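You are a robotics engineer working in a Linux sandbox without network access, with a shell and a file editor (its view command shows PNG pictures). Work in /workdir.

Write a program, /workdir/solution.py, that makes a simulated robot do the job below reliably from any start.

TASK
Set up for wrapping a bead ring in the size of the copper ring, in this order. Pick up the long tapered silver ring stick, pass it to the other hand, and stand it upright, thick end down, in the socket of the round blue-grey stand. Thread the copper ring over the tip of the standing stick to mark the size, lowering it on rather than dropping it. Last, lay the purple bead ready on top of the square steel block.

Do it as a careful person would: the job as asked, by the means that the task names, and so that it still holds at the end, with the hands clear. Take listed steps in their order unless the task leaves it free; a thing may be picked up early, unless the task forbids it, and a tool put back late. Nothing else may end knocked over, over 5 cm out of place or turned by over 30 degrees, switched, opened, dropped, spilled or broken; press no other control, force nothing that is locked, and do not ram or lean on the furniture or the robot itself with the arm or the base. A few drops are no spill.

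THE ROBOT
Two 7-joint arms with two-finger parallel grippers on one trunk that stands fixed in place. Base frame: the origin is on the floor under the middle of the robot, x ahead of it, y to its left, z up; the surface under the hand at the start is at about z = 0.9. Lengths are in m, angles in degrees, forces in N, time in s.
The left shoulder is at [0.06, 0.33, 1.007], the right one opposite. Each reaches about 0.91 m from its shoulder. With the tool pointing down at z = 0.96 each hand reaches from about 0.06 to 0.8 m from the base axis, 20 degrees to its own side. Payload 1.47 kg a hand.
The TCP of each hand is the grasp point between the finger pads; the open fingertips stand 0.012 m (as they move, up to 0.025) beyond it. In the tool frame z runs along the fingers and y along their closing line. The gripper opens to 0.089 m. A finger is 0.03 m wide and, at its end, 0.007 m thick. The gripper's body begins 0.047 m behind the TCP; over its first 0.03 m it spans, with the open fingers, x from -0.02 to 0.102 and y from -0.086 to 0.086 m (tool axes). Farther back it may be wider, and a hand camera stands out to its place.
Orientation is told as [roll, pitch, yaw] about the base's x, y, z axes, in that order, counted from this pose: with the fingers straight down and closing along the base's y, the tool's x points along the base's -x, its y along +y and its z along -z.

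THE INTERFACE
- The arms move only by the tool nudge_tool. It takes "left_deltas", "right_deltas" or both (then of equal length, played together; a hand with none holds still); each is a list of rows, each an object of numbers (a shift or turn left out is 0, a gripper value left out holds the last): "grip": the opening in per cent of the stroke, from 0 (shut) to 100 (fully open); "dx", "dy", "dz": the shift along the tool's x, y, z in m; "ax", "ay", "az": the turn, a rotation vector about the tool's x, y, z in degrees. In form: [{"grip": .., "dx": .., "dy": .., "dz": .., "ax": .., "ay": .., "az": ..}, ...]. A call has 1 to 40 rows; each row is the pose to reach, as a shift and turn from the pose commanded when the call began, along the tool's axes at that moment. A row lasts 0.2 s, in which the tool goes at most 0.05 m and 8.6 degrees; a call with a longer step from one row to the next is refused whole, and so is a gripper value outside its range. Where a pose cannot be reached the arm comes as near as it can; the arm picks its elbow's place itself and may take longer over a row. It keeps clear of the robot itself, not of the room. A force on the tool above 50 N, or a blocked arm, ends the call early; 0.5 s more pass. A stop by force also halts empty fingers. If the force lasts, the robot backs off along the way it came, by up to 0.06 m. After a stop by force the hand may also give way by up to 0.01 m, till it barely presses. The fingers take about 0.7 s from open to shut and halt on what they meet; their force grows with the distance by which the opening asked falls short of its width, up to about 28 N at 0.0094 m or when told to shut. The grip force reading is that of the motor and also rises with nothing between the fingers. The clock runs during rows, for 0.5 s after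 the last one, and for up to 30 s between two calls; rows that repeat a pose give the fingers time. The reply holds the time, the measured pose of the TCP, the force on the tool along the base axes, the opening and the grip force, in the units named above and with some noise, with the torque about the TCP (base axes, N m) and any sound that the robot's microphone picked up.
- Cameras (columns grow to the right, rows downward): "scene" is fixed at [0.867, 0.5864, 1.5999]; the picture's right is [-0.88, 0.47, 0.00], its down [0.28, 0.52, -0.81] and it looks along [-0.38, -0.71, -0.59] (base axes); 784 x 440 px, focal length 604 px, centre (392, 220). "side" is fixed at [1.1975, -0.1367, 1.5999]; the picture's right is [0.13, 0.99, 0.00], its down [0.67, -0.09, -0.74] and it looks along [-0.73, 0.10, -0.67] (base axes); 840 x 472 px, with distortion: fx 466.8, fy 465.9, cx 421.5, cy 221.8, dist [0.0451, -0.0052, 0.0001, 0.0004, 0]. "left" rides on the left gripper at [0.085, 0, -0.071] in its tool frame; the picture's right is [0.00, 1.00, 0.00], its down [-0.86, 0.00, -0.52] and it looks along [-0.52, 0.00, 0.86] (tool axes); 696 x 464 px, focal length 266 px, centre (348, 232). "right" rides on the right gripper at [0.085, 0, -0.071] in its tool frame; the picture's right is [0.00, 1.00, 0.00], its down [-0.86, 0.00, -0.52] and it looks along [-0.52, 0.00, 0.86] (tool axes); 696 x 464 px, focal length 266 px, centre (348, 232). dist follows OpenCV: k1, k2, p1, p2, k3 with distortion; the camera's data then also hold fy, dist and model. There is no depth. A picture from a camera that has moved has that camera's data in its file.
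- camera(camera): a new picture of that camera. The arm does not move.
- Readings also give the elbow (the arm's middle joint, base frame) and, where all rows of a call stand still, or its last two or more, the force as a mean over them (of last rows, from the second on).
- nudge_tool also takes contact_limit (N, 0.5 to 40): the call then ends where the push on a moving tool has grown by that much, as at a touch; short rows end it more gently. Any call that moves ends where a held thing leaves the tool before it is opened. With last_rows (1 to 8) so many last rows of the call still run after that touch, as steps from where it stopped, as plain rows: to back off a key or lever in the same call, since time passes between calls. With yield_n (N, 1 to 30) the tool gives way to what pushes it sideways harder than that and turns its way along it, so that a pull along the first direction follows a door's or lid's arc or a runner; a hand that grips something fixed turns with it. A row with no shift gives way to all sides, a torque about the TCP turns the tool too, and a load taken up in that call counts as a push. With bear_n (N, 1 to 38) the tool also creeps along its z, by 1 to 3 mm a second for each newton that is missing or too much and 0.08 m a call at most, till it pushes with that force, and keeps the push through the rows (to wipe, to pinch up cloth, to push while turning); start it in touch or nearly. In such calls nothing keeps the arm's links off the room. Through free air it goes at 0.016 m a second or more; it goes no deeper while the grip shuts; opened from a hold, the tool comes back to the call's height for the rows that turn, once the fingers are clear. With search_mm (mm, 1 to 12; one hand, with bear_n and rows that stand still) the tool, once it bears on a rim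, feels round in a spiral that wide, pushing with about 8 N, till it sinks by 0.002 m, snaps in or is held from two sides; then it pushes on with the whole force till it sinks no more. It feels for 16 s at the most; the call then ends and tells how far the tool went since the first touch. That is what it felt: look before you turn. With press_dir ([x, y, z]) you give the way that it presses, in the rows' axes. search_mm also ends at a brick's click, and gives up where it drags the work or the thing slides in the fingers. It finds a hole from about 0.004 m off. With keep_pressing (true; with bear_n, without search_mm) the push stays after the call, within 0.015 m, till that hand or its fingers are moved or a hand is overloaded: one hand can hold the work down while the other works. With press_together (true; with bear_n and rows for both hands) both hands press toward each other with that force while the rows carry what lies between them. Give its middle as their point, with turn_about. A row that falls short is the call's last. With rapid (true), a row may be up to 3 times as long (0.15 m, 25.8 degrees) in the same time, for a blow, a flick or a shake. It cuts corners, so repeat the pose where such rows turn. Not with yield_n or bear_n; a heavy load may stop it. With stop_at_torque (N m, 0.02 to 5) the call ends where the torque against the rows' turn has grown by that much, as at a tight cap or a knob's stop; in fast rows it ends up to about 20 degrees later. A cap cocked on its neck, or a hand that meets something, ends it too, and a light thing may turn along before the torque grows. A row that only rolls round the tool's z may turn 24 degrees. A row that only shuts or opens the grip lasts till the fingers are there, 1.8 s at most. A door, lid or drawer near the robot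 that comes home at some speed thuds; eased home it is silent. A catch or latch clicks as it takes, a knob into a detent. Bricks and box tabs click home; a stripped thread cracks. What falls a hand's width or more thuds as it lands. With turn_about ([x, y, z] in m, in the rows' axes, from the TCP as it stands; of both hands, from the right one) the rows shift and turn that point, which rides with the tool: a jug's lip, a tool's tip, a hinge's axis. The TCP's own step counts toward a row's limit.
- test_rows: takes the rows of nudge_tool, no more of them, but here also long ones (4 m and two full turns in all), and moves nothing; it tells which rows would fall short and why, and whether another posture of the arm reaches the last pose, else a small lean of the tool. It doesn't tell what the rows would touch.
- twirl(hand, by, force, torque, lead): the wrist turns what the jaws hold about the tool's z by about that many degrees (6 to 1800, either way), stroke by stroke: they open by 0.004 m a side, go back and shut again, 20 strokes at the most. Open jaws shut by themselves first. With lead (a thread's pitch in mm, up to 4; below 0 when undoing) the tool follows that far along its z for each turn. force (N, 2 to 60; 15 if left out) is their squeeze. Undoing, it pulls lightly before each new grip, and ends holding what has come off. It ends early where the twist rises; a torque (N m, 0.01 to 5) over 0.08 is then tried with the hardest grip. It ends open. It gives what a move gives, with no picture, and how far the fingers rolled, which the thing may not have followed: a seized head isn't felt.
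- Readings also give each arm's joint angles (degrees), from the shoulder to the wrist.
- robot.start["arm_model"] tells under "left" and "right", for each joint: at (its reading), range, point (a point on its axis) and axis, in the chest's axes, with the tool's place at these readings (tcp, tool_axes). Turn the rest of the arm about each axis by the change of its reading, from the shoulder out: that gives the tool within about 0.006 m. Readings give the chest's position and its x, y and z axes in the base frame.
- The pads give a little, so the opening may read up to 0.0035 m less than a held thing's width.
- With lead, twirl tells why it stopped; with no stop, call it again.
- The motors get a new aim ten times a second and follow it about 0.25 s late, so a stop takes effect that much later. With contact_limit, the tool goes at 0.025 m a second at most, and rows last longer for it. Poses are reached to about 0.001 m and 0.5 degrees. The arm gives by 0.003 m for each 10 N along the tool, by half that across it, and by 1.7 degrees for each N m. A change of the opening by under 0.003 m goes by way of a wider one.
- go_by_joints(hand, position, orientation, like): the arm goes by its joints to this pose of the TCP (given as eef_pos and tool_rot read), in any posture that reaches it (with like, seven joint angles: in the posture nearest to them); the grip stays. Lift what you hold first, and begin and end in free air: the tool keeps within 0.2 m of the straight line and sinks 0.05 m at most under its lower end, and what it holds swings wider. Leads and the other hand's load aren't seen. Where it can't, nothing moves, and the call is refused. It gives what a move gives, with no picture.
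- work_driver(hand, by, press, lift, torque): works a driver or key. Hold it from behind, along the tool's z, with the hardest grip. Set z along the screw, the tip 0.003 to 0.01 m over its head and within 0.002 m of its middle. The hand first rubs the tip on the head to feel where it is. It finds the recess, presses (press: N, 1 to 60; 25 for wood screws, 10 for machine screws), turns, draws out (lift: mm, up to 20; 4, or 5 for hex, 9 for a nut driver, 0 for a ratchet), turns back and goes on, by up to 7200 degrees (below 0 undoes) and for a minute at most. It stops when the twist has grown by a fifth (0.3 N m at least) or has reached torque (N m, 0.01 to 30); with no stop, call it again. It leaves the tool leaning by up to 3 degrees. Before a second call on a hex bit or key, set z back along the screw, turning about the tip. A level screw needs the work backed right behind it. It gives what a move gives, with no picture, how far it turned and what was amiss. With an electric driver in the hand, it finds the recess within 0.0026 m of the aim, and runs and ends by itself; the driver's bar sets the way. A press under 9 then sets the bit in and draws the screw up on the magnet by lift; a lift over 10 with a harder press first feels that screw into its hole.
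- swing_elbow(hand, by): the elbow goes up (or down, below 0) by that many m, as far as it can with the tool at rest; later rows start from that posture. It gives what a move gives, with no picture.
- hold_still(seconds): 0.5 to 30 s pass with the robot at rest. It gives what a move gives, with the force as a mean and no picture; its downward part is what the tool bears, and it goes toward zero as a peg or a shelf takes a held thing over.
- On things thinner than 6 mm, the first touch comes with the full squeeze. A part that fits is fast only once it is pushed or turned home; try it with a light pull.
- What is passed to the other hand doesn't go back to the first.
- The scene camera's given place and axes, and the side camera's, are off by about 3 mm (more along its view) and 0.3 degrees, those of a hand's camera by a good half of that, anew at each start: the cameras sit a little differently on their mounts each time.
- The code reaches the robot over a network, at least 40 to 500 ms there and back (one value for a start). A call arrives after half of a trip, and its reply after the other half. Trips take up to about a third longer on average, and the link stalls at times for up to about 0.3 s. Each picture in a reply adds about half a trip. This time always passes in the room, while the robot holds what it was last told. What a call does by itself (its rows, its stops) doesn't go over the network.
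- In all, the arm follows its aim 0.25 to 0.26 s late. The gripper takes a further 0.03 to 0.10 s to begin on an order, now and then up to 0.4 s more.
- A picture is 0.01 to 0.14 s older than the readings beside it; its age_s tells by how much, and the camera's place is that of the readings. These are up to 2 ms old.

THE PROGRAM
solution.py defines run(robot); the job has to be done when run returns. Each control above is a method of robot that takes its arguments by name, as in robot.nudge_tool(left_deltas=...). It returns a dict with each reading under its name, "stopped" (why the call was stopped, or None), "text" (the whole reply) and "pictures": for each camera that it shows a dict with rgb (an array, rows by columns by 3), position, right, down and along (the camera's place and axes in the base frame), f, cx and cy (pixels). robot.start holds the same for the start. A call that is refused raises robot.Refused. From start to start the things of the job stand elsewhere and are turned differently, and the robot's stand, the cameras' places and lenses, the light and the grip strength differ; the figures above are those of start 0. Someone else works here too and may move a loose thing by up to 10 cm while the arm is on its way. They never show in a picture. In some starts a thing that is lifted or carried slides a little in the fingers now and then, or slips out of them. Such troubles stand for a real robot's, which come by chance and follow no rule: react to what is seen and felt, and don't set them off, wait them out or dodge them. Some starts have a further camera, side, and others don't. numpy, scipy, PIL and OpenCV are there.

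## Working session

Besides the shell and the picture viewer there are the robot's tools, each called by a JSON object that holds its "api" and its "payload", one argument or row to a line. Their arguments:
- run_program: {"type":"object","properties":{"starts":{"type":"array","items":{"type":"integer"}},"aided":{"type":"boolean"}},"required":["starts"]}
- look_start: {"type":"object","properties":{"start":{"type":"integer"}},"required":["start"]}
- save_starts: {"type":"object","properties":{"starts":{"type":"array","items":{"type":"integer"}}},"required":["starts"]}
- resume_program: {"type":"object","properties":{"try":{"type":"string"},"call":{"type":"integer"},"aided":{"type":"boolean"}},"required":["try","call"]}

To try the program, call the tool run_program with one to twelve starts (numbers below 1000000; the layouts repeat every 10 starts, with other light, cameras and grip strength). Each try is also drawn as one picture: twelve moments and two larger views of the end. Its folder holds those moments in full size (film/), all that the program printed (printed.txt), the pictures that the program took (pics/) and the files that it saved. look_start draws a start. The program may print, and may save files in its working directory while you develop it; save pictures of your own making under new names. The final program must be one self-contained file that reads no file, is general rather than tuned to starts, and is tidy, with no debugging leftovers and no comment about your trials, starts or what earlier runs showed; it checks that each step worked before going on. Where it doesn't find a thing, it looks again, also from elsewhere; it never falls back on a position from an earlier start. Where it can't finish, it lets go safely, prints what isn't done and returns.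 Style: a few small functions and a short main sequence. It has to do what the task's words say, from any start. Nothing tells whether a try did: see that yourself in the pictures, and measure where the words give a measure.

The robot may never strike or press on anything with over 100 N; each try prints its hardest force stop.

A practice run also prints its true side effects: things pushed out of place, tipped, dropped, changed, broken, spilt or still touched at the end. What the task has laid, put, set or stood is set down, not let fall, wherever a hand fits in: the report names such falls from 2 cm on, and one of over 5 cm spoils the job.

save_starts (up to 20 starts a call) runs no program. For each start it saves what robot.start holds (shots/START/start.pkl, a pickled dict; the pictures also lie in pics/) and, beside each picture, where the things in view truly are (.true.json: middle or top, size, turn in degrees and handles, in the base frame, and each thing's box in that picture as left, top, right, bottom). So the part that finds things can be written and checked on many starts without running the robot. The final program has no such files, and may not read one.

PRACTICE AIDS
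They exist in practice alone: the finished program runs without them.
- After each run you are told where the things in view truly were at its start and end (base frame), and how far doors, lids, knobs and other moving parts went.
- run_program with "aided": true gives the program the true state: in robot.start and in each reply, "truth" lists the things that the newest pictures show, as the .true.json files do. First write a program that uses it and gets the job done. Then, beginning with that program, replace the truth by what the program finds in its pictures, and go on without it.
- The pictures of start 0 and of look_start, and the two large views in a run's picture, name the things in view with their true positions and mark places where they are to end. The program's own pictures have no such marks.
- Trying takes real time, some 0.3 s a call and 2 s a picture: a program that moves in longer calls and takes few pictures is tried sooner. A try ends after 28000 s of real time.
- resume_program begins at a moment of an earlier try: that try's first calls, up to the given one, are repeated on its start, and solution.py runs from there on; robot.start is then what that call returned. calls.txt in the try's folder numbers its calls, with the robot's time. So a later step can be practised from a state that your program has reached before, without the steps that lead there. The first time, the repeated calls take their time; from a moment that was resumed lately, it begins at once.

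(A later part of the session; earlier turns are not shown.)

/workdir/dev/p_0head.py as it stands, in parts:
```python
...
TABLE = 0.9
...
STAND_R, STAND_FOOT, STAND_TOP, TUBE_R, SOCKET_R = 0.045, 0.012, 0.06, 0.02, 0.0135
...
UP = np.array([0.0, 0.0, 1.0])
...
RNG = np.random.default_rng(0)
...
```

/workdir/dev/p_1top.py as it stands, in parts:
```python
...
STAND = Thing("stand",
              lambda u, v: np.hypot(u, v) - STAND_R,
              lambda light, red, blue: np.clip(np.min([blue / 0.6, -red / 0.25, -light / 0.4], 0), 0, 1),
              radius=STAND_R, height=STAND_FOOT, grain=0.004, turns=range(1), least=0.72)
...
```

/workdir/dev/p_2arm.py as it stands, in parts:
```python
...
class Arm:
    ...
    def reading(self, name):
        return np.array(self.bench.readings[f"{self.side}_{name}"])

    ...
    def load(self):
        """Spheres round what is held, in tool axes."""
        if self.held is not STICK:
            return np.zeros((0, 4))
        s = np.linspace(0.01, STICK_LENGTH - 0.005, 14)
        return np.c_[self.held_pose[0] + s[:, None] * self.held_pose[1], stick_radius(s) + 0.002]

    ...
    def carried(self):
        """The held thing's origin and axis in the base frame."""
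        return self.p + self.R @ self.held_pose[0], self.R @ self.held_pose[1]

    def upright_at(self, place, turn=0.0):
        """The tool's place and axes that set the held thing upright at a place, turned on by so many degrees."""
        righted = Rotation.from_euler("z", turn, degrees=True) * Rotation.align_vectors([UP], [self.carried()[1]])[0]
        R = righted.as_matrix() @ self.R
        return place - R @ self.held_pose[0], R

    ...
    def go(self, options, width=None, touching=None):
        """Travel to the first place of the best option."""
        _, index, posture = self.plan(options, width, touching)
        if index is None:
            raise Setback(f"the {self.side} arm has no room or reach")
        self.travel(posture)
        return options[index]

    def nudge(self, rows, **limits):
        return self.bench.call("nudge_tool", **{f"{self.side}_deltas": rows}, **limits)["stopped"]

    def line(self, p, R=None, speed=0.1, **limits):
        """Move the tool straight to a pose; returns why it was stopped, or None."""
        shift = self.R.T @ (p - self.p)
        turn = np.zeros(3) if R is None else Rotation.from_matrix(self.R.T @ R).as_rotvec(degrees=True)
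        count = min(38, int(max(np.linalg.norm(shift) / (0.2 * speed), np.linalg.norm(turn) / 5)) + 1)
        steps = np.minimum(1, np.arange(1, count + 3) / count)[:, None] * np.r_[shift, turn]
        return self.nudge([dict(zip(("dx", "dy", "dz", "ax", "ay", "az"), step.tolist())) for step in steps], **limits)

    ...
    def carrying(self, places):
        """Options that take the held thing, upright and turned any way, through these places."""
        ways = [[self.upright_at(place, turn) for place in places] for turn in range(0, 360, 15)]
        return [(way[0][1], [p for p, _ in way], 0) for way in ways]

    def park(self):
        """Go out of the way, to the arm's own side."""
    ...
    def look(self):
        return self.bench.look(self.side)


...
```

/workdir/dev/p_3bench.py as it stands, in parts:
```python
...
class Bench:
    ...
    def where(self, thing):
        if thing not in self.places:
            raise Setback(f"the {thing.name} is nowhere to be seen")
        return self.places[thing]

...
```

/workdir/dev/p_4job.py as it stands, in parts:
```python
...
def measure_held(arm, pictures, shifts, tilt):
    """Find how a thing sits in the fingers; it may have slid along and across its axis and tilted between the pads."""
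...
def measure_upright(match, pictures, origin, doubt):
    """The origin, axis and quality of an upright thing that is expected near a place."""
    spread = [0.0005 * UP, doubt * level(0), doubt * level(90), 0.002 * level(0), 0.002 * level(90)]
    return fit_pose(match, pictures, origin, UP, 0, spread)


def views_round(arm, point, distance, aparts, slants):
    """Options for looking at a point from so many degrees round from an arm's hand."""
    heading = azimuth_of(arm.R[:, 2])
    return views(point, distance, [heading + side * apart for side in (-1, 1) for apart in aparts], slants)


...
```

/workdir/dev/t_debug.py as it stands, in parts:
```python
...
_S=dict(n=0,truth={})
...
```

```bash
cd /workdir; dev/lg 012_start13 36 175 | cut -c1-230
```

```text
FIT pass_stick.held stick_score q 1.34 origin [0.5809 0.0006 0.9809] d [ 0.3 -0.8 0.3] axis [-0.001 0.01 1. ] was [0.001 0. 1. ] mid [0.5807 0.0021 1.1259] ([0.581, 0.002, 1.126], -152.0, 1)
 41 nudge l t95.2 [0.5698, 0.0149, 1.1178] [0.6, -71.2, -60.4] F [-0.07, -0.03, -2.47] w 0.021
 42 nudge r t96.4 [0.5062, -0.0434, 1.0664] [0.6, -60.1, 29.6] F [-0.1, 0.17, 0.17] w 0.0601
 43 nudge r t100.6 [0.5749, -0.0013, 1.0678] [0.6, -60.1, 29.6] F [0.62, 0.07, -0.09] w 0.0601
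 44 nudge r t102.1 [0.575, -0.0015, 1.0679] [0.7, -60.1, 29.5] F [0.28, -0.37, -0.34] w 0.0243
 45 nudge l t103.7 [0.5719, 0.0164, 1.1191] [0.7, -71.3, -60.2] F [1.67, 0.87, 0.32] w 0.0595
 46 nudge l t105.5 [0.5367, 0.0711, 1.1414] [0.5, -71.1, -60.3] F [-0.13, 0.33, 0.23] w 0.0599
FIT insert_stick.upright stand_score q 0.46 origin [0.3998 0.43 0.9002] d [ 1.8 -2. 0.2] axis [-0. 0. 1.] was [0. 0. 1.] mid ([0.4, 0.43, 0.93], -90.0, 0)
FIT insert_stick.held stick_score q 1.19 origin [0.396 0.4319 0.9888] d [-1.5 -0.4 -0.7] axis [0.022 0.008 1. ] was [-0.001 0. 1. ] mid [0.3991 0.4331 1.1338] ([0.399, 0.433, 1.134], -92.0, 1)
 58 nudge r t133.3 [0.4002, 0.4246, 1.0573] [-2.2, -60.2, 92.2] F [-0.31, 0.04, -2.23] w 0.0243
FIT insert_stick.upright stand_score q 0.47 origin [0.4001 0.4294 0.8997] d [ 0.3 -0.6 -0.3] axis [ 0. -0.001 1. ] was [0. 0. 1.] mid ([0.4, 0.43, 0.93], -90.0, 0)
FIT insert_stick.held stick_score q 0.83 origin [0.4004 0.4286 0.9586] d [ 0. -0. -9.6] axis [0.001 0.006 1. ] was [0.003 0.006 1. ] mid [0.4005 0.4294 1.1036] ([0.4, 0.429, 1.113], -92.0, 0)
 61 nudge r t139.9 [0.3991, 0.4247, 1.0667] [-2.2, -60.6, 92.2] F [0.28, 0.07, -2.59] w 0.0243
 62 nudge r t141.1 [0.4002, 0.4241, 1.0676] [-2.2, -60.6, 92.2] F [0.16, 0.19, -2.41] w 0.0243
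 63 nudge r t144.1 [0.4008, 0.4264, 1.0533] [-2.2, -60.6, 92.1] F [0.1, 0.14, -2.2] w 0.0243
 64 nudge r t145.3 [0.4005, 0.4265, 1.0491] [-2.5, -60.9, 92.4] F [-0.5, -0.2, 0.2] w 0.0243 stopped in row 1 (right hand): TOUCH
 65 nudge r t162.3 [0.4113, 0.4236, 1.0501] [-3.4, -61.2, 93.3] F [-0.11, 0.53, 3.48] w 0.0241 ['the right tool went since the first touch: [0.0109, -0.0027, 0.0009]']
 66 nudge r t163.9 [0.3991, 0.4252, 1.0847] [-2.8, -60.7, 92.9] F [-0.11, -0.07, -2.46] w 0.0241
SETBACK the stick did not go into the socket
Setback: the stick did not go into the socket.
SETBACK the left arm has no room or reach
SETBACK the left arm has no room or reach
MATCH stand q 0.91 [0.399 0.432 0.9 ] -1.0 4
FIT insert_stick.upright stand_score q 0.42 origin [0.4004 0.4298 0.9003] d [ 1.4 -2.2 0.3] axis [-0. -0. 1.] was [0. 0. 1.] mid ([0.401, 0.43, 0.93], -90.0, 0)
FIT insert_stick.held stick_score q 0.99 origin [0.3997 0.4222 1.0001] d [ 0.2 -9.4 9.6] axis [0.002 0.114 0.993] was [ 0.002 -0.003 1. ] mid [0.4 0.4388 1.1441] ([0.4, 0.438, 1.144], -92.0, 6)
 92 nudge r t220.9 [0.3975, 0.4262, 1.0569] [-3.2, -67.0, 93.3] F [-0.03, 0.04, -2.47] w 0.0241
FIT insert_stick.upright stand_score q 0.40 origin [0.4003 0.4294 0.8994] d [-0. -0.3 -0.6] axis [ 0. -0.001 1. ] was [0. 0. 1.] mid ([0.401, 0.43, 0.93], -90.0, 0)
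FIT insert_stick.held stick_score q 1.13 origin [0.3978 0.4318 0.9681] d [-0.1 0.2 0.3] axis [ 0.006 -0.003 1. ] was [-0.001 0.004 1. ] mid [0.3987 0.4314 1.1131] ([0.398, 0.431, 1.113], -92.0, 0)
 95 nudge r t229.3 [0.3998, 0.4237, 1.0558] [-4.4, -67.0, 94.5] F [-0.04, -0.09, -2.75] w 0.0241
 96 nudge r t230.4 [0.4008, 0.4231, 1.0573] [-4.4, -67.0, 94.5] F [0.08, -0.15, -2.44] w 0.0241
 97 nudge r t232.8 [0.4007, 0.4238, 1.0486] [-4.6, -67.0, 94.6] F [0.8, 0.6, -1.2] w 0.0241 stopped in row 9 (right hand): TOUCH
 98 nudge r t240.2 [0.4085, 0.4171, 1.0484] [-5.4, -67.2, 95.1] F [-0.48, 0.78, 3.69] w 0.0241 ['the right tool went since the first touch: [0.0078, -0.0068, -0.0003]']
 99 nudge r t241.6 [0.3965, 0.4251, 1.0744] [-4.4, -67.0, 94.5] F [0.04, 0.17, -2.08] w 0.0241
SETBACK the stick did not go into the socket
Setback: the stick did not go into the socket.
SETBACK the left arm has no room or reach
SETBACK the left arm has no room or reach
MATCH stand q 0.91 [0.4 0.431 0.9 ] -1.0 4
FIT insert_stick.upright stand_score q 0.45 origin [0.4008 0.4292 0.9002] d [ 0.8 -1.8 0.2] axis [-0. -0. 1.] was [0. 0. 1.] mid ([0.402, 0.429, 0.93], -90.0, 0)
FIT insert_stick.held stick_score q 1.14 origin [0.3992 0.4286 0.9903] d [-0.5 -1.6 0.1] axis [0.002 0.021 1. ] was [-0.003 0.002 1. ] mid [0.3995 0.4317 1.1353] ([0.399, 0.432, 1.135], -93.0, 1)
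 121 nudge r t282.9 [0.4005, 0.4251, 1.0556] [-4.7, -68.0, 94.9] F [0.08, -0.06, -2.53] w 0.0241
FIT insert_stick.upright stand_score q 0.47 origin [0.4019 0.4288 0.8994] d [ 1.1 -0.4 -0.6] axis [-0.001 -0.001 1. ] was [0. 0. 1.] mid ([0.402, 0.429, 0.93], -90.0, 0)
FIT insert_stick.held stick_score q 1.07 origin [0.4011 0.4311 0.9671] d [0. 0.5 0. ] axis [ 0.002 -0.004 1. ] was [ 0.002 -0.002 1. ] mid [0.4014 0.4305 1.1121] ([0.4, 0.431, 1.112], -93.0, 0)
 124 nudge r t291.5 [0.4006, 0.4226, 1.0572] [-4.8, -67.5, 95.0] F [-0.01, -0.17, -2.14] w 0.0241
 125 nudge r t292.7 [0.4018, 0.4231, 1.0574] [-4.7, -67.5, 94.9] F [-0.27, 0.15, -2.64] w 0.0241
 126 nudge r t295.1 [0.401, 0.4237, 1.0484] [-4.8, -67.6, 95.0] F [0.4, 0.7, 0.1] w 0.0241 stopped in row 9 (right hand): TOUCH
 127 nudge r t308.7 [0.4107, 0.4181, 1.0485] [-5.3, -68.0, 95.5] F [0.0, 0.64, 3.57] w 0.0241 ['the right tool went since the first touch: [0.0099, -0.0053, 0.0001]']
 128 nudge r t310.1 [0.4, 0.4235, 1.074] [-4.6, -67.7, 94.9] F [0.0, -0.04, -2.32] w 0.0241
SETBACK the stick did not go into the socket
Setback: the stick did not go into the socket.
SETBACK the left arm has no room or reach
SETBACK the left arm has no room or reach
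MATCH stand q 0.91 [0.4 0.431 0.9 ] -1.0 4
FIT insert_stick.upright stand_score q 0.42 origin [0.4014 0.4294 0.9 ] d [ 1.4 -1.6 -0. ] axis [-0. -0. 1.] was [0. 0. 1.] mid ([0.402, 0.429, 0.93], -90.0, 0)
FIT insert_stick.held stick_score q 0.91 origin [0.399 0.4243 0.9909] d [-1.3 -6.9 1. ] axis [0.014 0.091 0.996] was [-0.004 0.001 1. ] mid [0.4011 0.4374 1.1353] ([0.4, 0.438, 1.135], -110.0, 5)
 148 nudge r t347.4 [0.3986, 0.4228, 1.0564] [-4.5, -72.7, 79.9] F [0.23, 0.05, -2.33] w 0.0241
FIT insert_stick.upright stand_score q 0.46 origin [0.4019 0.4288 0.8997] d [ 0.5 -0.6 -0.3] axis [-0.001 -0.001 1. ] was [0. 0. 1.] mid ([0.402, 0.429, 0.93], -90.0, 0)
FIT insert_stick.held stick_score q 0.80 origin [0.4007 0.4278 0.9683] d [ 0.1 -0.9 -0.8] axis [-0.003 0.019 1. ] was [0.006 0.004 1. ] mid [0.4002 0.4305 1.1133] ([0.4, 0.43, 1.114], -110.0, 1)
 151 nudge r t353.5 [0.4002, 0.4216, 1.0558] [-3.5, -73.9, 78.9] F [-0.13, 0.15, -2.3] w 0.0241
 152 nudge r t354.6 [0.4001, 0.4228, 1.0554] [-3.5, -73.9, 79.0] F [0.21, -0.18, -2.38] w 0.0241
 153 nudge r t356.9 [0.3998, 0.4231, 1.0471] [-3.4, -74.0, 78.9] F [0.3, 0.1, -0.4] w 0.0241 stopped in row 8 (right hand): TOUCH
 154 nudge r t377.6 [0.3972, 0.4228, 0.9993] [-3.8, -73.4, 78.3] F [0.45, -0.16, 2.51] w 0.0241 stopped in row 10 (right hand): it sank and bears again, or is held from two sides
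 155 nudge r t379.2 [0.3972, 0.4228, 0.9993] [-3.7, -73.4, 78.2] F [0.05, -0.08, -0.02] w 0.0596
 156 nudge r t381.0 [0.3783, 0.3583, 1.019] [-3.7, -73.4, 78.1] F [-0.18, -0.08, -0.07] w 0.0596
FIT stick_stands.upright stick_score q 1.17 origin [0.4008 0.4285 0.9121] d [-1.1 -0.3 0.1] axis [0. 0.003 1. ] was [0. 0. 1.] mid [0.4009 0.429 1.0571] ([0.401, 0.429, 1.057], -112.0, 0)
 164 nudge l t405.8 [0.2003, 0.6198, 1.2499] [0.0, 0.1, -29.8] F [-0.2, 0.05, 0.05] w 0.04
MATCH copper ring q 0.73 [0.4769 0.3754 0.9 ] -1.0 1
 168 nudge l t415.2 [0.4823, 0.3716, 0.9885] [0.3, -43.8, 139.5] F [0.12, 0.14, 0.37] w 0.04
 169 nudge l t418.4 [0.4837, 0.373, 0.9364] [0.2, -43.8, 139.5] F [0.05, 0.04, -0.18] w 0.04
 170 nudge l t420.8 [0.4801, 0.3701, 0.928] [0.2, -43.8, 139.5] F [-0.5, -0.7, 0.6] w 0.04 stopped in row 9 (left hand): TOUCH
 171 nudge l t422.7 [0.4808, 0.3691, 0.929] [0.2, -43.8, 139.5] F [0.12, 0.06, -0.1] w 0.04
 172 nudge l t424.1 [0.4808, 0.3691, 0.9289] [0.2, -43.8, 139.5] F [0.22, 0.17, 0.2] w 0.0224
 173 nudge l t425.6 [0.4823, 0.3695, 0.9884] [0.2, -43.8, 139.5] F [-0.19, -0.16, 0.29] w 0.0224
SETBACK the right arm has no room or reach
Setback: the right arm has no room or reach.
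```

```bash
cd /workdir; grep -h "stopped" runs/012_start13/calls.txt | head -5; sed -n 60,68p runs/012_start13/calls.txt | cut -c1-400; grep -h -o "the comm.*" runs/012_start1*/log.txt | head -3; cat dev/p6.py; cat dev/armmodel.py | cut -c1-200; grep -rh "stopped" runs/00[1-7]*/printed.txt | cut -c1-300 | sort | uniq -c | sort -rn | head
```

```text
60 133.5 s camera
61 139.9 s nudge_tool
62 141.1 s nudge_tool
63 144.1 s nudge_tool
64 145.3 s nudge_tool
65 162.3 s nudge_tool
66 163.9 s nudge_tool
67 167.2 s go_by_joints
68 169.0 s go_by_joints
the commanded pose now  
the commanded pose now li 
the commanded pose is now t ['the left tool went since the first touch: [0.0012, 0.0026, -0.0262]']
def run(robot):
    robot.start.update(arm_model=ARM_MODEL)
    b=Bench.__new__(Bench); b.robot,b.readings=robot,dict(robot.start); b.arms=[Arm(b,'left'),Arm(b,'right')]; b.posts={}; b.places={}
    A=b.arms[1]; A.hold(STICK,np.array([.932,-.235,.976]),unit(np.array([-1,0,-.03])))
    options = [option for x, y in product((0.42, 0.5, 0.58), (-0.12, 0, 0.12)) for option in carrying(A, [np.array([x, y, TABLE + 0.08])]) if 35 < -A.outward * azimuth_of(option[0][:, 2]) < 70]
    home=A.q
    def goq(q,like=True):
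        (p,),(R,)=A.forward(q[None])[:2]
        try:
            b.call('go_by_joints',hand='right',position=p.tolist(),orientation=Rotation.from_matrix(R@FINGERS_DOWN).as_euler('xyz',degrees=True).tolist(),like=np.degrees(q).tolist()); return True
        except Setback: return False
    for trial in range(4):
        goal=A.plan(options)[2]; way=A.route(goal); print('WAY',np.degrees(way).round().tolist()); done=[]
        for a,c in zip(way,way[1:]):
            for q in np.linspace(a,c,int(np.abs((c-a)*[1,1,1,1,.7,.7,.4]).max()/.7)+2)[1:]:
                q0=A.q
                if goq(q): done.append(q0); continue
                pp=A.forward(np.linspace(q0,q,9))[0]; print('path',pp.round(3).tolist(),'gap',A.gaps(np.linspace(q0,q,9)).min(1).round(3))
                for f in np.linspace(0,1,5)[1:]: print('frac',f,goq(q0+f*(q-q0)))
                done.append(q0)
        for q in done[::-1]: goq(q)
ARM_MODEL= {'left': {'at': [61.7, -17.91, -21.68, 98.22, -6.59, 98.45, -140.0], 'range': [[-175.0, 175.0], [-116.0, 118.0], [-175.0, 175.0], [-3.0, 181.0], [-175.0, 175.0], [-95.0, 178.0], [-175.0, 17
      1 chest axes: [[1.0, 0.0, 0.0], [0.0, 1.0, 0.0], [0.0, 0.0, 1.0]] [] ['stopped', 'text', 'time', 'left_eef_pos', 'left_tool_rot', 'left_force', 'left_mean force', 'left_wrist_torque', 'left_gripper_width', 'left_finger_force', 'left_joint angles', 'left_elbow', 'right_eef_pos', 'right_tool_rot', 'righ
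      1   nudge r t157.2 [0.5872, -0.0023, 0.9445] [-0.1, 0.0, -150.1] F [0.0, 0.7, 0.6] T [0.01, 0.03, -0.01] w 0.0112 27.7 q [26 31  8 78 -4 71  4] stopped in row 14 (right hand): the force on the tool changed by as much as was asked; the 
      1   nudge r t142.7 [0.206, -0.2131, 0.9246] [-0.2, -0.1, -151.0] F [0.0, -0.1, -0.1] T [-0.05, -0.02, -0.02] w 0.0345 0.0 q [ 31 -64   6 168   6  76   4] stopped in row 15 (right hand): the force on the tool changed by as much as was asked; the 
      1   nudge l t95.1 [0.3652, 0.1681, 0.9278] [-0.4, -43.8, -109.7] F [-0.2, 0.5, 0.8] T [0.01, 0.0, 0.0] w 0.0395 0.0 q [ 34 -15 -29 144  38  67  55] stopped in row 13 (left hand): the force on the tool changed by as much as was asked; the  
      1   nudge l t93.5 [0.3649, 0.1682, 0.928] [0.1, -44.1, -110.4] F [0.3, 0.1, 0.1] T [-0.04, 0.03, 0.0] w 0.0401 0.2 q [ 33 -15 -29 144  39  67  54] stopped in row 13 (left hand): the force on the tool changed by as much as was asked; the commanded pose now lies on the row's line, as far along as the to
      1   nudge l t92.4 [0.3508, 0.0817, 1.0506] [-3.2, -65.5, -127.1] F [0.1, 0.1, 0.6] T [0.01, -0.06, -0.02] w 0.0238 28.1 q [ 33  -1 -25 120  52 102  50] stopped in row 2 (left hand): the force on the tool changed by as much as was asked; the commanded pose now lies on the row's line, as far along as th
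      1   nudge l t91.2 [0.3506, 0.0815, 1.0506] [-3.3, -65.6, -127.1] F [0.2, 0.2, 0.5] T [-0.02, 0.03, 0.01] w 0.0238 28.2 q [ 33  -1 -25 120  52 102  50] stopped in row 4 (left hand): the force on the tool changed by as much as was asked; the commanded pose now lies on the row's line, as far along as the
      1   nudge l t80.7 [0.3523, 0.0813, 1.0028] [-3.2, -65.6, -127.2] F [-0.22, 0.28, 1.57] T [-0.05, -0.06, 0.01] w 0.0238 27.9 q [ 34   3 -25 123  52  99  44] stopped in row 10 (left hand): it sank and bears again, or is held from two sides; the commanded pose is now the measured one ['the left tool went
      1   nudge l t60.6 [0.3539, 0.0827, 1.0503] [-0.5, -59.6, -129.6] F [-0.5, -0.3, 0.1] T [0.05, 0.01, 0.04] w 0.024 28.3 q [ 36  -4 -25 120  48  98  52] stopped in row 5 (left hand): the force on the tool changed by as much as was asked; the commanded pose now lies on the row's line, as far along as the
      1   nudge l t123.9 [0.3494, 0.0869, 1.0923] [0.1, -43.9, -89.9] F [0.3, 0.1, 0.1] T [0.03, 0.02, 0.06] w 0.0224 27.9 q [ 28 -36  -7 140  41  63  97] stopped in row 20 (left hand): the force on the tool changed by as much as was asked; the  
```

```bash
cd /workdir; cat > solution.py <<'E'
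import numpy as np
from scipy.spatial.transform import Rotation
np.set_printoptions(precision=2,suppress=True,linewidth=170)
FD=np.diag([-1.0,1,-1])
def run(robot):
    r=robot.hold_still(seconds=0.5)
    side='right' if r['right_gripper_width']<.03 else 'left'
    P=lambda r:np.array(r[side+'_eef_pos'])*1e3
    R=Rotation.from_euler('xyz',r[side+'_tool_rot'],True).as_matrix()@FD
    p0=P(r); cmd=np.zeros(3)
    def mv(d,n=1,still=2,**kw):
        nonlocal cmd
        d=np.array(d,float); s=R.T@d/1e3
        rows=[dict(zip(('dx','dy','dz'),(s*min(1,(k+1)/n)).tolist())) for k in range(n+still)]
        r=robot.nudge_tool(**{side+'_deltas':rows},**kw); cmd=cmd+d
        print('d',d,'n',n,still,'meas',P(r)-p0,'err',P(r)-p0-cmd,r[side+'_tool_rot'],r['stopped'] or '')
    mv([0,0,20],3)
    for _ in range(3): mv([0,0,0])
    for _ in range(4): mv([0,0,-2])
    for _ in range(4): mv([0,0,2])
    for _ in range(4): mv([0,.7,0])
    for _ in range(4): mv([0,-.7,0])
    for _ in range(4): mv([.7,0,0])
    for _ in range(4): mv([-.7,0,0])
    for _ in range(3):
        mv([0,0,-10],7,contact_limit=2); mv([0,0,10],1)
    for _ in range(3):
        mv([0,0,-4],3,contact_limit=2); mv([0,0,4],1)
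    r=robot.hold_still(seconds=3); print(P(r)-p0-cmd)
    r=robot.hold_still(seconds=3); print(P(r)-p0-cmd)
E
```

```text
(no output)
```

{"api": "resume_program", "payload": {
  "try": "012_start13",
  "call": 58
}}

```text
start 13: the program ran to its end; ended at 188 s after 43 calls; force stops 0; side effects: none; picture: runs/013_start13/film.png
truly, at the start (base frame, m): ring stick middle [0.787, 0.264, 0.91], turned 90.0 degrees; ring stick stand socket top [0.4, 0.43, 0.912], turned -90.0 degrees; copper ring middle [0.477, 0.375, 0.903], turned 62.0 degrees; amethyst bead middle [0.439, 0.223, 0.903], turned 49.0 degrees; steel bench block top [0.612, 0.072, 0.919], turned -132.0 degrees; ring stick stand middle [0.4, 0.43, 0.93], turned -90.0 degrees; jade bead middle [0.47, 0.18, 0.903], turned -90.0 degrees; steel bench block middle [0.612, 0.072, 0.909], turned -124.0 degrees
truly, at the end (base frame, m): ring stick middle [0.788, 0.267, 0.91], turned 89.0 degrees; ring stick stand socket top [0.4, 0.43, 0.912], turned -90.0 degrees; copper ring middle [0.477, 0.375, 0.903], turned 62.0 degrees; amethyst bead middle [0.439, 0.223, 0.903], turned 49.0 degrees; steel bench block top [0.612, 0.072, 0.919], turned -132.0 degrees; ring stick stand middle [0.4, 0.43, 0.93], turned -90.0 degrees; jade bead middle [0.47, 0.18, 0.903], turned -90.0 degrees; stone bead middle [0.808, 0.428, 0.903], turned -94.0 degrees; steel bench block middle [0.612, 0.072, 0.909], turned -124.0 degrees
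truly, parts that move: chain-nose pliers handle turns from 34 (shut) to 0 (open) degrees: 34 at the start, 34 to 34 on the way, 34 at the end; wire nippers handle turns from 20 (shut) to 0 (open) degrees: 20 at the start, 20 to 20 on the way, 20 at the end; green ring box lid turns from 0 (shut) to 95 (open) degrees: -0 at the start, -0 to -0 on the way, -0 at the end; measuring drawer slides from 0 (shut) to 340 (open) mm: 0 at the start, 0 to 0 on the way, 0 at the end
r [-1.8  0.5  0.2] [-2.3, -60.7, 92.2] 
d [0.  0.7 0. ] n 1 2 meas [-1.4  0.6 21.1] err [-1.4 -0.1  1.1] [-2.3, -60.7, 92.2] 
d [0.  0.7 0. ] n 1 2 meas [-1.4  1.2 20.4] err [-1.4 -0.2  0.4] [-2.3, -60.7, 92.2] 
d [0.  0.7 0. ] n 1 2 meas [-1.4  2.6 21. ] err [-1.4  0.5  1. ] [-2.3, -60.6, 92.2] 
d [0.  0.7 0. ] n 1 2 meas [-0.7  3.1 20.4] err [-0.7  0.3  0.4] [-2.3, -60.7, 92.2] 
d [ 0.  -0.7  0. ] n 1 2 meas [-0.8  2.4 20.4] err [-0.8  0.3  0.4] [-2.3, -60.6, 92.2] 
d [ 0.  -0.7  0. ] n 1 2 meas [-0.8  2.4 20.3] err [-0.8  1.   0.3] [-2.3, -60.6, 92.2] 
d [ 0.  -0.7  0. ] n 1 2 meas [-0.6  1.2 20.3] err [-0.6  0.5  0.3] [-2.3, -60.7, 92.2] 
d [ 0.  -0.7  0. ] n 1 2 meas [-0.5  0.2 20.2] err [-0.5  0.2  0.2] [-2.3, -60.6, 92.2] 
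d [0.7 0.  0. ] n 1 2 meas [-0.5  0.2 20.1] err [-1.2  0.2  0.1] [-2.3, -60.6, 92.2] 
d [0.7 0.  0. ] n 1 2 meas [ 0.5  0.3 20.4] err [-0.9  0.3  0.4] [-2.3, -60.6, 92.2] 
d [0.7 0.  0. ] n 1 2 meas [ 1.9  0.6 20.6] err [-0.2  0.6  0.6] [-2.3, -60.6, 92.2] 
d [0.7 0.  0. ] n 1 2 meas [ 2.6  0.7 20.6] err [-0.2  0.7  0.6] [-2.3, -60.6, 92.2] 
d [-0.7  0.   0. ] n 1 2 meas [ 1.6  0.6 20.5] err [-0.5  0.6  0.5] [-2.3, -60.6, 92.2] 
d [-0.7  0.   0. ] n 1 2 meas [ 0.5  0.6 20.7] err [-0.9  0.6  0.7] [-2.3, -60.6, 92.2] 
d [-0.7  0.   0. ] n 1 2 meas [ 0.5  0.6 20.7] err [-0.2  0.6  0.7] [-2.3, -60.6, 92.2] 
d [-0.7  0.   0. ] n 1 2 meas [ 0.5  0.6 20.7] err [0.5 0.6 0.7] [-2.3, -60.7, 92.2] 
d [  0.   0. -10.] n 7 2 meas [-0.9  1.  10.9] err [-0.9  1.   0.9] [-2.3, -60.7, 92.2] 
d [ 0.  0. 10.] n 1 2 meas [ 0.3 -0.1 20.6] err [ 0.3 -0.1  0.6] [-2.3, -60.6, 92.2] 
d [  0.   0. -10.] n 7 2 meas [ 0.   0.8 10.1] err [0.  0.8 0.1] [-2.3, -60.7, 92.2] 
d [ 0.  0. 10.] n 1 2 meas [-1.1  0.6 19.6] err [-1.1  0.6 -0.4] [-2.3, -60.6, 92.2] 
d [  0.   0. -10.] n 7 2 meas [-0.5 -0.1  9.5] err [-0.5 -0.1 -0.5] [-2.3, -60.6, 92.2] 
d [ 0.  0. 10.] n 1 2 meas [-0.5 -0.2 20.7] err [-0.5 -0.2  0.7] [-2.3, -60.7, 92.2] 
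d [ 0.  0. -4.] n 3 2 meas [-0.6 -0.1 15.8] err [-0.6 -0.1 -0.2] [-2.3, -60.6, 92.2] 
d [0. 0. 4.] n 1 2 meas [-0.7 -0.2 20.3] err [-0.7 -0.2  0.3] [-2.3, -60.6, 92.2] 
d [ 0.  0. -4.] n 3 2 meas [-0.5  1.  16.2] err [-0.5  1.   0.2] [-2.2, -60.6, 92.2] 
d [0. 0. 4.] n 1 2 meas [-0.1  0.1 20. ] err [-0.1  0.1  0. ] [-2.3, -60.6, 92.2] 
d [ 0.  0. -4.] n 3 2 meas [-1.7  0.3 17. ] err [-1.7  0.3  1. ] [-2.3, -60.7, 92.2] 
d [0. 0. 4.] n 1 2 meas [-0.4  0.2 19.8] err [-0.4  0.2 -0.2] [-2.3, -60.7, 92.2] 
[-0.4  0.1 -0.3]
[-0.4  0.1 -0.2]
```

```bash
cd /workdir; cat > solution.py <<'E'
import numpy as np, pickle
from scipy.spatial.transform import Rotation
np.set_printoptions(precision=2,suppress=True,linewidth=170)
FD=np.diag([-1.0,1,-1])
def run(robot):
    r=robot.hold_still(seconds=0.5)
    side='right' if r['right_gripper_width']<.03 else 'left'
    P=lambda r:np.array(r[side+'_eef_pos'])*1e3
    RR=lambda r:Rotation.from_euler('xyz',r[side+'_tool_rot'],True).as_matrix()@FD
    R=RR(r); p0=P(r); off=R.T@(np.array([400.4,428.6,968.2])-p0)
    foot=lambda r:P(r)+RR(r)@off-[400.1,429.4,960]
    def mv(d,n=1,still=2,**kw):
        s=R.T@np.array(d,float)/1e3
        rows=[dict(zip(('dx','dy','dz'),(s*min(1,(k+1)/n)).tolist())) for k in range(n+still)]
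        return robot.nudge_tool(**{side+'_deltas':rows},**kw)
    rng=np.random.default_rng(1); out=[]
    for k in range(90):
        aim=np.r_[rng.uniform(-1.5,1.5,2),2.0]
        r=mv(aim-foot(r)); a=foot(r)
        r=mv([0,0,-3-a[2]],4,contact_limit=1.5); b=foot(r)
        out.append(np.r_[a,b,bool(r['stopped']),r[side+'_force']])
        r=mv([0,0,2-b[2]])
    np.save('pecks.npy',out)
E
```

```text
(no output)
```

{"api": "resume_program", "payload": {
  "try": "012_start13",
  "call": 58
}}

```text
start 13: the program ran to its end; ended at 499 s after 271 calls; force stops 0; side effects: none; picture: runs/014_start13/film.png
truly, at the start (base frame, m): ring stick middle [0.787, 0.264, 0.91], turned 90.0 degrees; ring stick stand socket top [0.4, 0.43, 0.912], turned -90.0 degrees; copper ring middle [0.477, 0.375, 0.903], turned 62.0 degrees; amethyst bead middle [0.439, 0.223, 0.903], turned 49.0 degrees; steel bench block top [0.612, 0.072, 0.919], turned -132.0 degrees; ring stick stand middle [0.4, 0.43, 0.93], turned -90.0 degrees; jade bead middle [0.47, 0.18, 0.903], turned -90.0 degrees; steel bench block middle [0.612, 0.072, 0.909], turned -124.0 degrees
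truly, at the end (base frame, m): ring stick middle [0.788, 0.267, 0.91], turned 89.0 degrees; ring stick stand socket top [0.4, 0.43, 0.912], turned -90.0 degrees; copper ring middle [0.477, 0.375, 0.903], turned 62.0 degrees; amethyst bead middle [0.439, 0.223, 0.903], turned 49.0 degrees; steel bench block top [0.612, 0.072, 0.919], turned -132.0 degrees; ring stick stand middle [0.4, 0.43, 0.93], turned -90.0 degrees; jade bead middle [0.47, 0.18, 0.903], turned -90.0 degrees; stone bead middle [0.808, 0.428, 0.903], turned -94.0 degrees; steel bench block middle [0.612, 0.072, 0.909], turned -124.0 degrees
```

```bash
cd /workdir; python3 -c "
import numpy as np
np.set_printoptions(precision=1,suppress=True,linewidth=170,threshold=9999)
a=np.load('runs/014_start13/pecks.npy'); print(a[a[:,5]<-1.5]); print(len(a), (a[:,6]>0).sum()); print(a[a[:,5]>=-1.5][:,3:6].round(1).tolist())"
```

```text
[[-0.5  1.9  2.1 -0.5  2.4 -3.7  0.  -0.7  0.6  0.2]
 [-1.3  2.5  2.2 -1.4  1.5 -1.7  0.   0.   0.1  0.8]
 [-1.4 -1.3  1.3 -0.3 -1.2 -2.5  0.  -0.1 -0.6  0. ]
 [ 1.3 -0.5  3.   1.  -0.4 -2.6  0.   0.1  0.2 -0.5]
 [-0.1 -1.4  2.2  0.2 -2.6 -4.2  0.   0.1  0.1 -0.5]
 [ 1.5  0.   2.3  1.4 -0.  -3.5  0.   0.6 -0.2  0.1]
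 [-1.1  1.2  2.6 -0.4  1.3 -3.2  0.  -0.8  0.1 -0.4]
 [-0.8 -0.3  1.9 -0.6 -1.6 -2.9  0.  -0.6 -0.8 -0.7]
 [-0.8 -0.4  2.3 -1.3  0.5 -2.7  0.  -0.2 -0.2 -1.2]
 [-0.  -1.   2.1  0.2 -1.1 -2.4  0.   0.6 -0.2 -0.1]
 [ 1.3 -0.5  2.   0.3 -0.5 -1.8  0.   0.1 -0.1  0. ]
 [ 0.2  0.4  1.7  0.2  1.5 -3.7  0.  -0.8  0.4  0.5]
 [ 1.2  0.7  2.3  1.7 -0.2 -3.5  0.  -0.1 -0.9 -0.5]
 [ 0.6 -0.2  1.1  0.8  0.3 -2.8  0.   0.5 -0.4 -1.3]
 [-0.8  1.7  1.4 -0.9  2.3 -2.3  0.  -0.4 -0.4  0.1]
 [ 0.3  0.   1.6  1.4 -0.1 -2.4  0.   0.4 -0.2 -0.4]
 [ 0.5  0.9  1.  -0.7  2.3 -4.3  0.   0.6  0.3  0.1]
 [ 0.4  1.2  2.3 -0.   0.5 -2.1  0.  -0.2  0.  -0.2]
 [-1.1  0.3  1.8  0.1  0.6 -2.7  0.   0.  -0.9  0.5]
 [ 0.1 -0.5  2.2  0.  -1.2 -4.2  0.   0.4  0.1  0.6]
 [ 1.   1.5  2.5  1.6  1.  -2.8  0.   0.3  0.   0.9]
 [-0.5 -0.3  2.1 -1.3 -1.3 -2.7  0.   0.3 -0.9 -0.5]
 [ 1.4  0.1  1.6  2.   0.7 -3.6  0.   0.7  0.  -0.5]
 [-1.1  0.4  1.7 -0.3  1.7 -1.9  0.  -1.  -0.3  0.3]
 [-1.5  0.5  1.5 -0.8  0.7 -1.9  0.  -0.1 -0.6 -0.1]
 [-0.3  1.2  0.3  1.1  1.8 -3.   0.   0.   0.1  0.1]
 [-1.   0.7  2.2 -0.9  0.7 -3.6  0.  -0.2  0.   0.4]
 [-1.3 -1.4  2.9 -1.6 -2.7 -4.3  0.   0.9  0.1 -0.1]
 [ 1.  -0.5  3.1  0.9 -0.4 -4.7  0.   0.6  0.   1. ]
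 [-0.8 -0.9  2.9 -1.3 -2.  -1.8  0.  -0.2  0.4  0.3]
 [-0.2  0.9  2.3  0.5  0.8 -2.6  0.   0.   0.2 -0.1]
 [ 1.4 -1.2  1.3  1.4 -1.3 -2.1  0.   0.7 -1.3  1.3]
 [-1.5  0.2  2.6 -2.7  0.6 -3.9  0.  -0.2  0.4 -0.4]
 [ 1.3  1.1  2.   1.6  2.7 -3.1  0.  -0.1  0.  -0.8]
 [-1.2  1.3  2.4 -1.1  0.1 -2.3  0.  -0.2  0.4 -0.1]
 [ 0.6 -0.3  2.5  0.6 -0.4 -3.8  0.  -0.2  0.3 -0.5]
 [ 0.1 -1.3  3.4  0.7  0.1 -3.6  0.  -0.1  0.3  0.6]
 [ 0.6  2.   2.   0.2  1.9 -3.2  0.   0.2 -0.3 -0.8]
 [ 1.2  0.6  1.9  1.2  0.4 -4.5  0.   0.5  0.4 -0.3]
 [ 0.5  0.4  2.5  2.2 -0.6 -1.7  0.  -0.4  0.5  0.6]
 [ 0.9 -0.6  2.1 -0.3 -0.9 -3.1  0.   0.3 -0.4 -0.7]
 [ 0.1 -1.8  3.1  0.3 -1.8 -3.8  0.   0.5  0.5  1. ]
 [ 0.4 -1.1  1.4  0.3 -1.3 -3.2  0.  -0.1 -0.6  0.3]
 [-0.3 -0.   2.3 -0.7 -0.4 -2.3  0.  -0.1  1.2 -0.4]
 [ 0.  -1.9  2.1 -0.1 -1.6 -1.8  0.   0.8 -0.1  0.6]
 [ 0.2 -1.3  2.5  1.8 -2.5 -2.6  0.  -0.7 -0.3  0.3]
 [-0.5  0.3  1.2 -1.4  0.5 -2.9  0.  -0.7 -0.7  0.2]
 [-1.1  1.   2.4 -1.   1.2 -1.9  0.  -1.   1.1 -0.1]
 [ 0.5 -0.2  2.   0.3 -0.3 -3.6  0.   1.1 -0.7  0.1]
 [ 1.3 -0.3  2.9  0.9 -0.4 -2.8  0.  -0.4  0.6  0.1]
 [ 0.9  0.3  2.1  1.   0.5 -3.   0.   0.2 -0.6  0.2]
 [ 0.4  0.1  2.4  1.7  0.2 -3.   0.  -0.2  0.9 -0.5]
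 [ 0.1 -1.4  1.9  0.3 -1.4 -3.7  0.   0.   1.1 -1. ]
 [ 1.  -0.1  2.   1.3 -0.7 -3.3  0.  -0.4  0.4 -0.9]
 [-0.3 -1.2  3.7  0.3 -2.2 -3.1  0.   0.1 -0.5 -0.9]
 [-0.8  0.6  1.9  0.1  0.2 -2.2  0.   0.7 -0.1  0.9]
 [-1.  -0.8  0.9 -0.1 -1.6 -2.5  0.  -0.7 -0.6  0.2]
 [ 0.9  0.1  1.3  0.6  0.4 -3.   0.   0.3  0.1  1.1]
 [-0.3  1.3  2.4  0.1  1.8 -2.7  0.   0.5 -0.5  0.3]
 [ 0.2 -0.2  2.3  1.1 -1.1 -3.   0.   0.1 -0.3  0.1]
 [-0.5 -0.3  1.6 -0.9  0.8 -3.1  0.   1.3 -0.2 -0.4]
 [-0.8 -1.4  2.  -1.2 -1.1 -3.5  0.  -0.4 -0.1  1.2]
 [-1.6 -0.2  1.7 -1.6 -0.9 -2.2  0.  -0.1  0.  -1. ]
 [-1.3  0.2  2.7 -1.3 -0.5 -2.8  0.   0.2  0.2 -1.3]
 [ 0.3  1.1  2.   0.5  1.1 -3.1  0.  -0.5 -0.2 -0.7]
 [ 0.8  0.9  2.1  1.3  1.2 -2.9  0.   0.9  0.5  0.3]
 [ 0.1  2.2  2.  -0.5  0.2 -3.2  0.  -0.4  1.2  0. ]
 [ 0.5 -0.1  1.7  0.8 -0.7 -1.8  0.   0.8  0.5 -0.7]
 [-1.2 -0.3  1.7 -1.8  0.7 -3.7  0.   0.1 -0.6 -0.1]
 [-1.8 -0.9  1.2 -0.9 -1.8 -2.1  0.  -0.7 -0.3  0.7]
 [ 0.6  0.5  2.   0.1  0.6 -2.5  0.  -0.1  0.7 -1. ]
 [-0.9  1.4  1.3 -0.3  2.4 -2.   0.   0.2 -0.4 -1.6]
 [-0.5 -1.9  2.5  0.6 -1.8 -3.3  0.  -0.2 -0.3 -0.1]
 [ 1.5 -0.6  2.2  1.4 -1.  -3.3  0.   0.3  0.1  0.7]
 [-1.2  0.5  2.3 -0.5 -0.5 -3.6  0.   0.6 -0.4 -0.4]
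 [-1.1  1.   1.3 -2.4  1.9 -2.3  0.   0.5 -0.5  0.7]
 [-1.5 -1.   2.3 -1.4 -1.2 -2.   0.  -0.5  0.3  0.9]
 [-0.3  1.   2.1  0.7  0.7 -1.6  0.   0.5 -0.5 -0.4]
 [-0.6  1.6  2.3 -0.9  2.7 -3.2  0.   0.5  0.   0.4]
 [ 0.9  1.1  1.9  0.9  0.7 -2.8  0.   0.4 -0.3 -0.9]
 [ 0.9  0.1  1.8 -0.3 -0.3 -3.4  0.  -0.9 -0.1  0.8]
 [-1.5  1.3  1.7  0.5  2.3 -3.4  0.  -0.8  0.2 -0.3]
 [-0.6  1.3  1.7 -2.2  0.5 -2.1  0.  -0.3  1.2 -0.4]
 [ 1.1 -0.6  1.4  0.9 -0.6 -2.3  0.   0.2 -0.3 -0.3]
 [ 1.5 -0.2  1.8  0.3 -0.2 -2.6  0.   0.   0.8  0.8]
 [-0.8 -0.3  2.5 -0.3  0.6 -2.   0.   0.2 -0.1 -0.7]
 [-1.6 -0.5  2.  -1.3 -0.3 -3.3  0.   0.1 -0.7  0.3]
 [ 1.   0.4  2.   0.9  0.3 -3.8  0.   0.2 -0.6 -0.2]]
90 0
[[2.0, 1.4, -1.2], [1.2, -0.7, -1.5]]
```

```bash
cd /workdir; dev/lg 012_start13 0 40 | cut -c1-230; head -40 runs/014_start13/calls.txt | tr '\n' ';'; echo; head -40 runs/012_start13/calls.txt | tr '\n' ';'
```

```text
MATCH ring stick q 0.80 [0.78 0.265 0.9 ] 179.25 6
SLIDE [0.784 0.2649 0.9 ]
MATCH stand q 0.90 [0.398 0.432 0.9 ] -1.0 6
MATCH copper ring q 0.71 [0.4754 0.3754 0.9 ] -1.0 6
MATCH purple bead q 0.74 [0.438 0.223 0.9 ] 60.0 6
MATCH steel block q 0.89 [0.6108 0.0735 0.9 ] 55.0 6
 21 nudge l t47.1 [0.2, 0.6197, 1.2499] [0.1, -0.1, 29.8] F [0.11, -0.02, 0.08] w 0.0499
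MATCH ring stick q 0.82 [0.814 0.2639 0.9 ] 180.0 1
SLIDE [0.787 0.2639 0.9 ]
 25 nudge l t57.7 [0.793, 0.2636, 0.9887] [-0.1, 19.9, 179.8] F [0.11, 0.07, -0.11] w 0.0499
 26 nudge l t60.7 [0.7928, 0.2625, 0.9373] [-0.1, 19.9, 179.8] F [-0.03, 0.06, 0.01] w 0.0499
 27 nudge l t63.3 [0.7927, 0.2649, 0.9267] [0.0, 19.9, 179.8] F [0.7, -0.3, 0.3] w 0.0499 stopped in row 10 (left hand): TOUCH
 28 nudge l t64.5 [0.7924, 0.2652, 0.9274] [-0.1, 19.9, 179.8] F [-0.11, 0.18, 0.25] w 0.0499
 29 nudge l t66.1 [0.7929, 0.2653, 0.9293] [0.4, 20.1, -180.0] F [-0.41, 0.33, 1.91] w 0.0216
 30 nudge l t67.8 [0.7929, 0.2652, 0.9853] [0.4, 19.9, -180.0] F [-0.18, -0.05, -1.98] w 0.0216
 31 nudge r t70.2 [0.1999, -0.6194, 1.25] [0.1, -0.1, 120.2] F [0.14, -0.15, 0.17] w 0.0601
FIT pass_stick.held stick_score q 1.34 origin [0.5809 0.0006 0.9809] d [ 0.3 -0.8 0.3] axis [-0.001 0.01 1. ] was [0.001 0. 1. ] mid [0.5807 0.0021 1.1259] ([0.581, 0.002, 1.126], -152.0, 1)
1 2.1 s go_by_joints;2 3.7 s go_by_joints;3 4.9 s go_by_joints;4 5.0 s camera;5 5.2 s camera;6 8.3 s go_by_joints;7 10.5 s go_by_joints;8 10.6 s camera;9 13.8 s go_by_joints;10 16.0 s go_by_joints;11 16.0 s camera;12 19.4 s go_by_joints;13 21.5 s go_by_joints;14 21.6 s camera;15 25.0 s go_by_joints;16 26.4 s go_by_joints;17 26.5 s camera;18 38.2 s go_by_joints;19 40.8 s go_by_joints;20 42.0 s go_by_joints;21 47.1 s nudge_tool;22 51.5 s go_by_joints;23 53.5 s go_by_joints;24 53.5 s camera;25 57.7 s nudge_tool;26 60.7 s nudge_tool;27 63.3 s nudge_tool;28 64.5 s nudge_tool;29 66.1 s nudge_tool;30 67.8 s nudge_tool;31 70.2 s nudge_tool;32 75.7 s go_by_joints;33 77.7 s go_by_joints;34 78.8 s go_by_joints;35 80.2 s go_by_joints;36 84.4 s go_by_joints;37 86.1 s go_by_joints;38 87.7 s go_by_joints;39 87.8 s camera;40 88.0 s camera;
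1 2.1 s go_by_joints;2 3.7 s go_by_joints;3 4.9 s go_by_joints;4 5.0 s camera;5 5.2 s camera;6 8.3 s go_by_joints;7 10.5 s go_by_joints;8 10.6 s camera;9 13.8 s go_by_joints;10 16.0 s go_by_joints;11 16.0 s camera;12 19.4 s go_by_joints;13 21.5 s go_by_joints;14 21.6 s camera;15 25.0 s go_by_joints;16 26.4 s go_by_joints;17 26.5 s camera;18 38.2 s go_by_joints;19 40.8 s go_by_joints;20 42.0 s go_by_joints;21 47.1 s nudge_tool;22 51.5 s go_by_joints;23 53.5 s go_by_joints;24 53.5 s camera;25 57.7 s nudge_tool;26 60.7 s nudge_tool;27 63.3 s nudge_tool;28 64.5 s nudge_tool;29 66.1 s nudge_tool;30 67.8 s nudge_tool;31 70.2 s nudge_tool;32 75.7 s go_by_joints;33 77.7 s go_by_joints;34 78.8 s go_by_joints;35 80.2 s go_by_joints;36 84.4 s go_by_joints;37 86.1 s go_by_joints;38 87.7 s go_by_joints;39 87.8 s camera;40 88.0 s camera;
```

View /workdir/runs/013_start13/film.png

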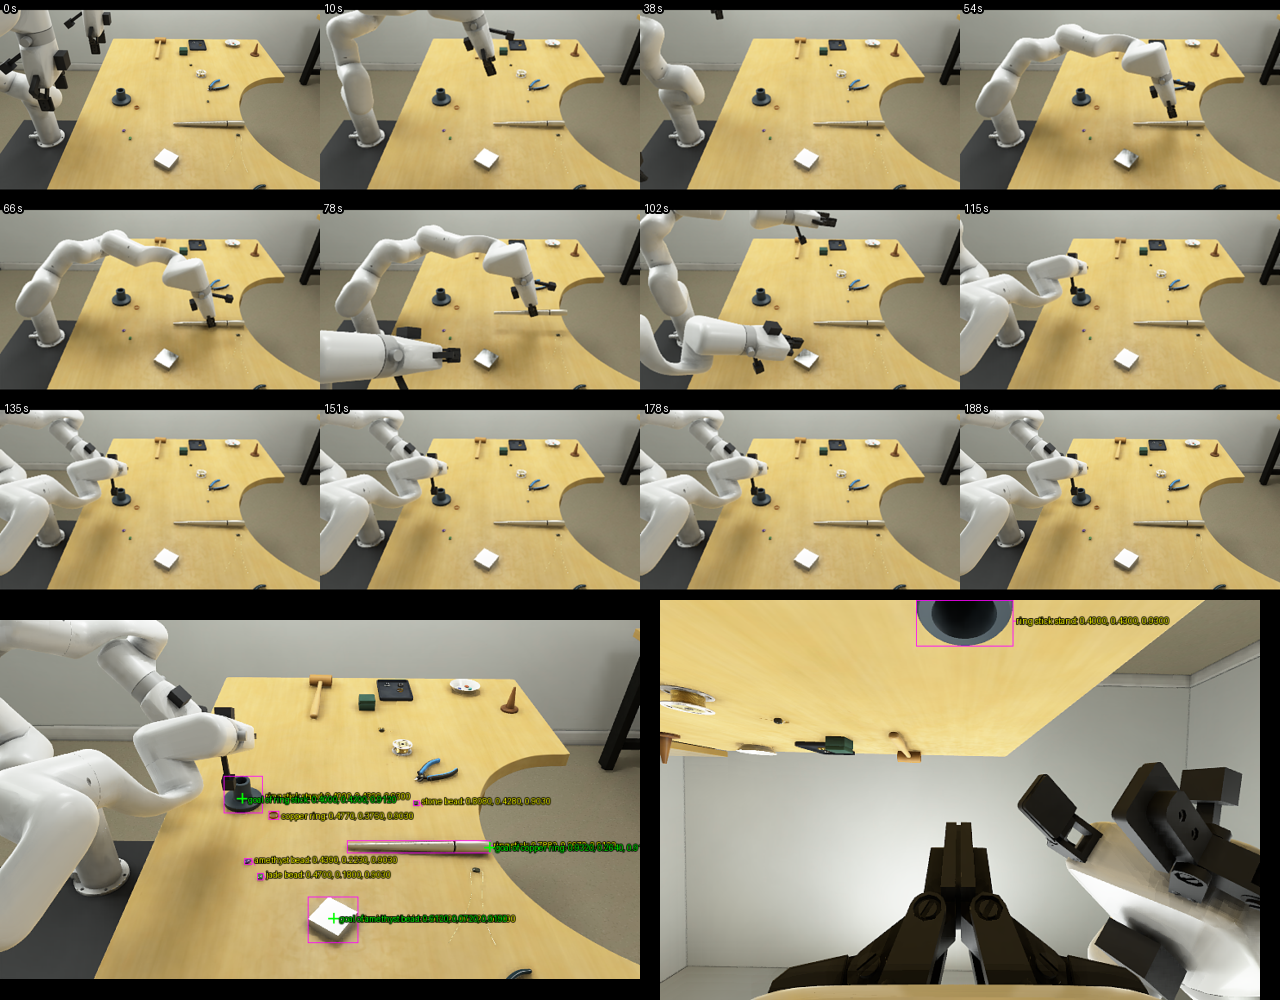

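```bash
cd /workdir/dev; cat > build.sh <<'E'
#!/bin/sh
cd /workdir/dev
if [ "$1" = final ]; then cat p_0head.py p_1see.py p_1top.py p_2arm.py p_3bench.py p_4job.py > ../solution.py
else cat p_0head.py p_1see.py p_1top.py p_2arm.py p_3bench.py p_4job.py t_debug.py $1 > ../solution.py; fi
python3 -c "exec(open('../solution.py').read())"; wc -l ../solution.py
E
cat > x_peck.py <<'E'

class Done(BaseException): pass
def insert_stick(arm):
    bench = arm.bench
    arm.other.park()
    stand = bench.where(STAND)[0]
    arm.go(arm.carrying([stand + height * UP for height in (STAND_TOP + 0.03, STAND_FOOT)]), touching=STAND)
    arm.other.go(views_round(arm, stand + STAND_TOP * UP, 0.2, (70, 90, 110), (50, 60, 70)))
    for doubt in (1.0, 0.3):
        pictures = [arm.other.look(), arm.look()]
        place, _, quality = measure_upright(stand_score, pictures, stand, 0.003 * doubt)
        stand = np.r_[place[:2], TABLE]
        measure_held(arm, pictures, (0.008 * doubt**2, 0.002 * doubt), 0.05 * doubt)
        arm.line(*arm.upright_at(stand + (STAND_TOP + 0.012) * UP), contact_limit=4)
    foot=lambda:(arm.carried()[0]-stand-STAND_TOP*UP)*1e3
    def mv(d,n=1,still=2,**kw):
        s=arm.R.T@np.array(d,float)/1e3
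        return arm.nudge([dict(zip(('dx','dy','dz'),(s*min(1,(k+1)/n)).tolist())) for k in range(n+still)],**kw)
    out=[]
    for k in range(70):
        aim=np.r_[RNG.uniform(-1.2,1.2,2),3.0]
        mv(aim-foot()); a=foot()
        st=mv([0,0,-5-a[2]],6,contact_limit=1.5); b=foot()
        out.append(np.r_[a,b,bool(st),arm.reading('force')])
        mv([0,0,3-b[2]])
    np.save('pecks.npy',out)
    pictures = [arm.other.look(), arm.look()]
    measure_upright(stand_score, pictures, stand, 0.001); measure_held(arm, pictures, (0.001, 0.001), 0.02)
    raise Done()
_run2=run
def run(robot):
    try: _run2(robot)
    except Done: print(_S.get('sb'))
E
./build.sh x_peck.py
```

```text
1071 ../solution.py
```

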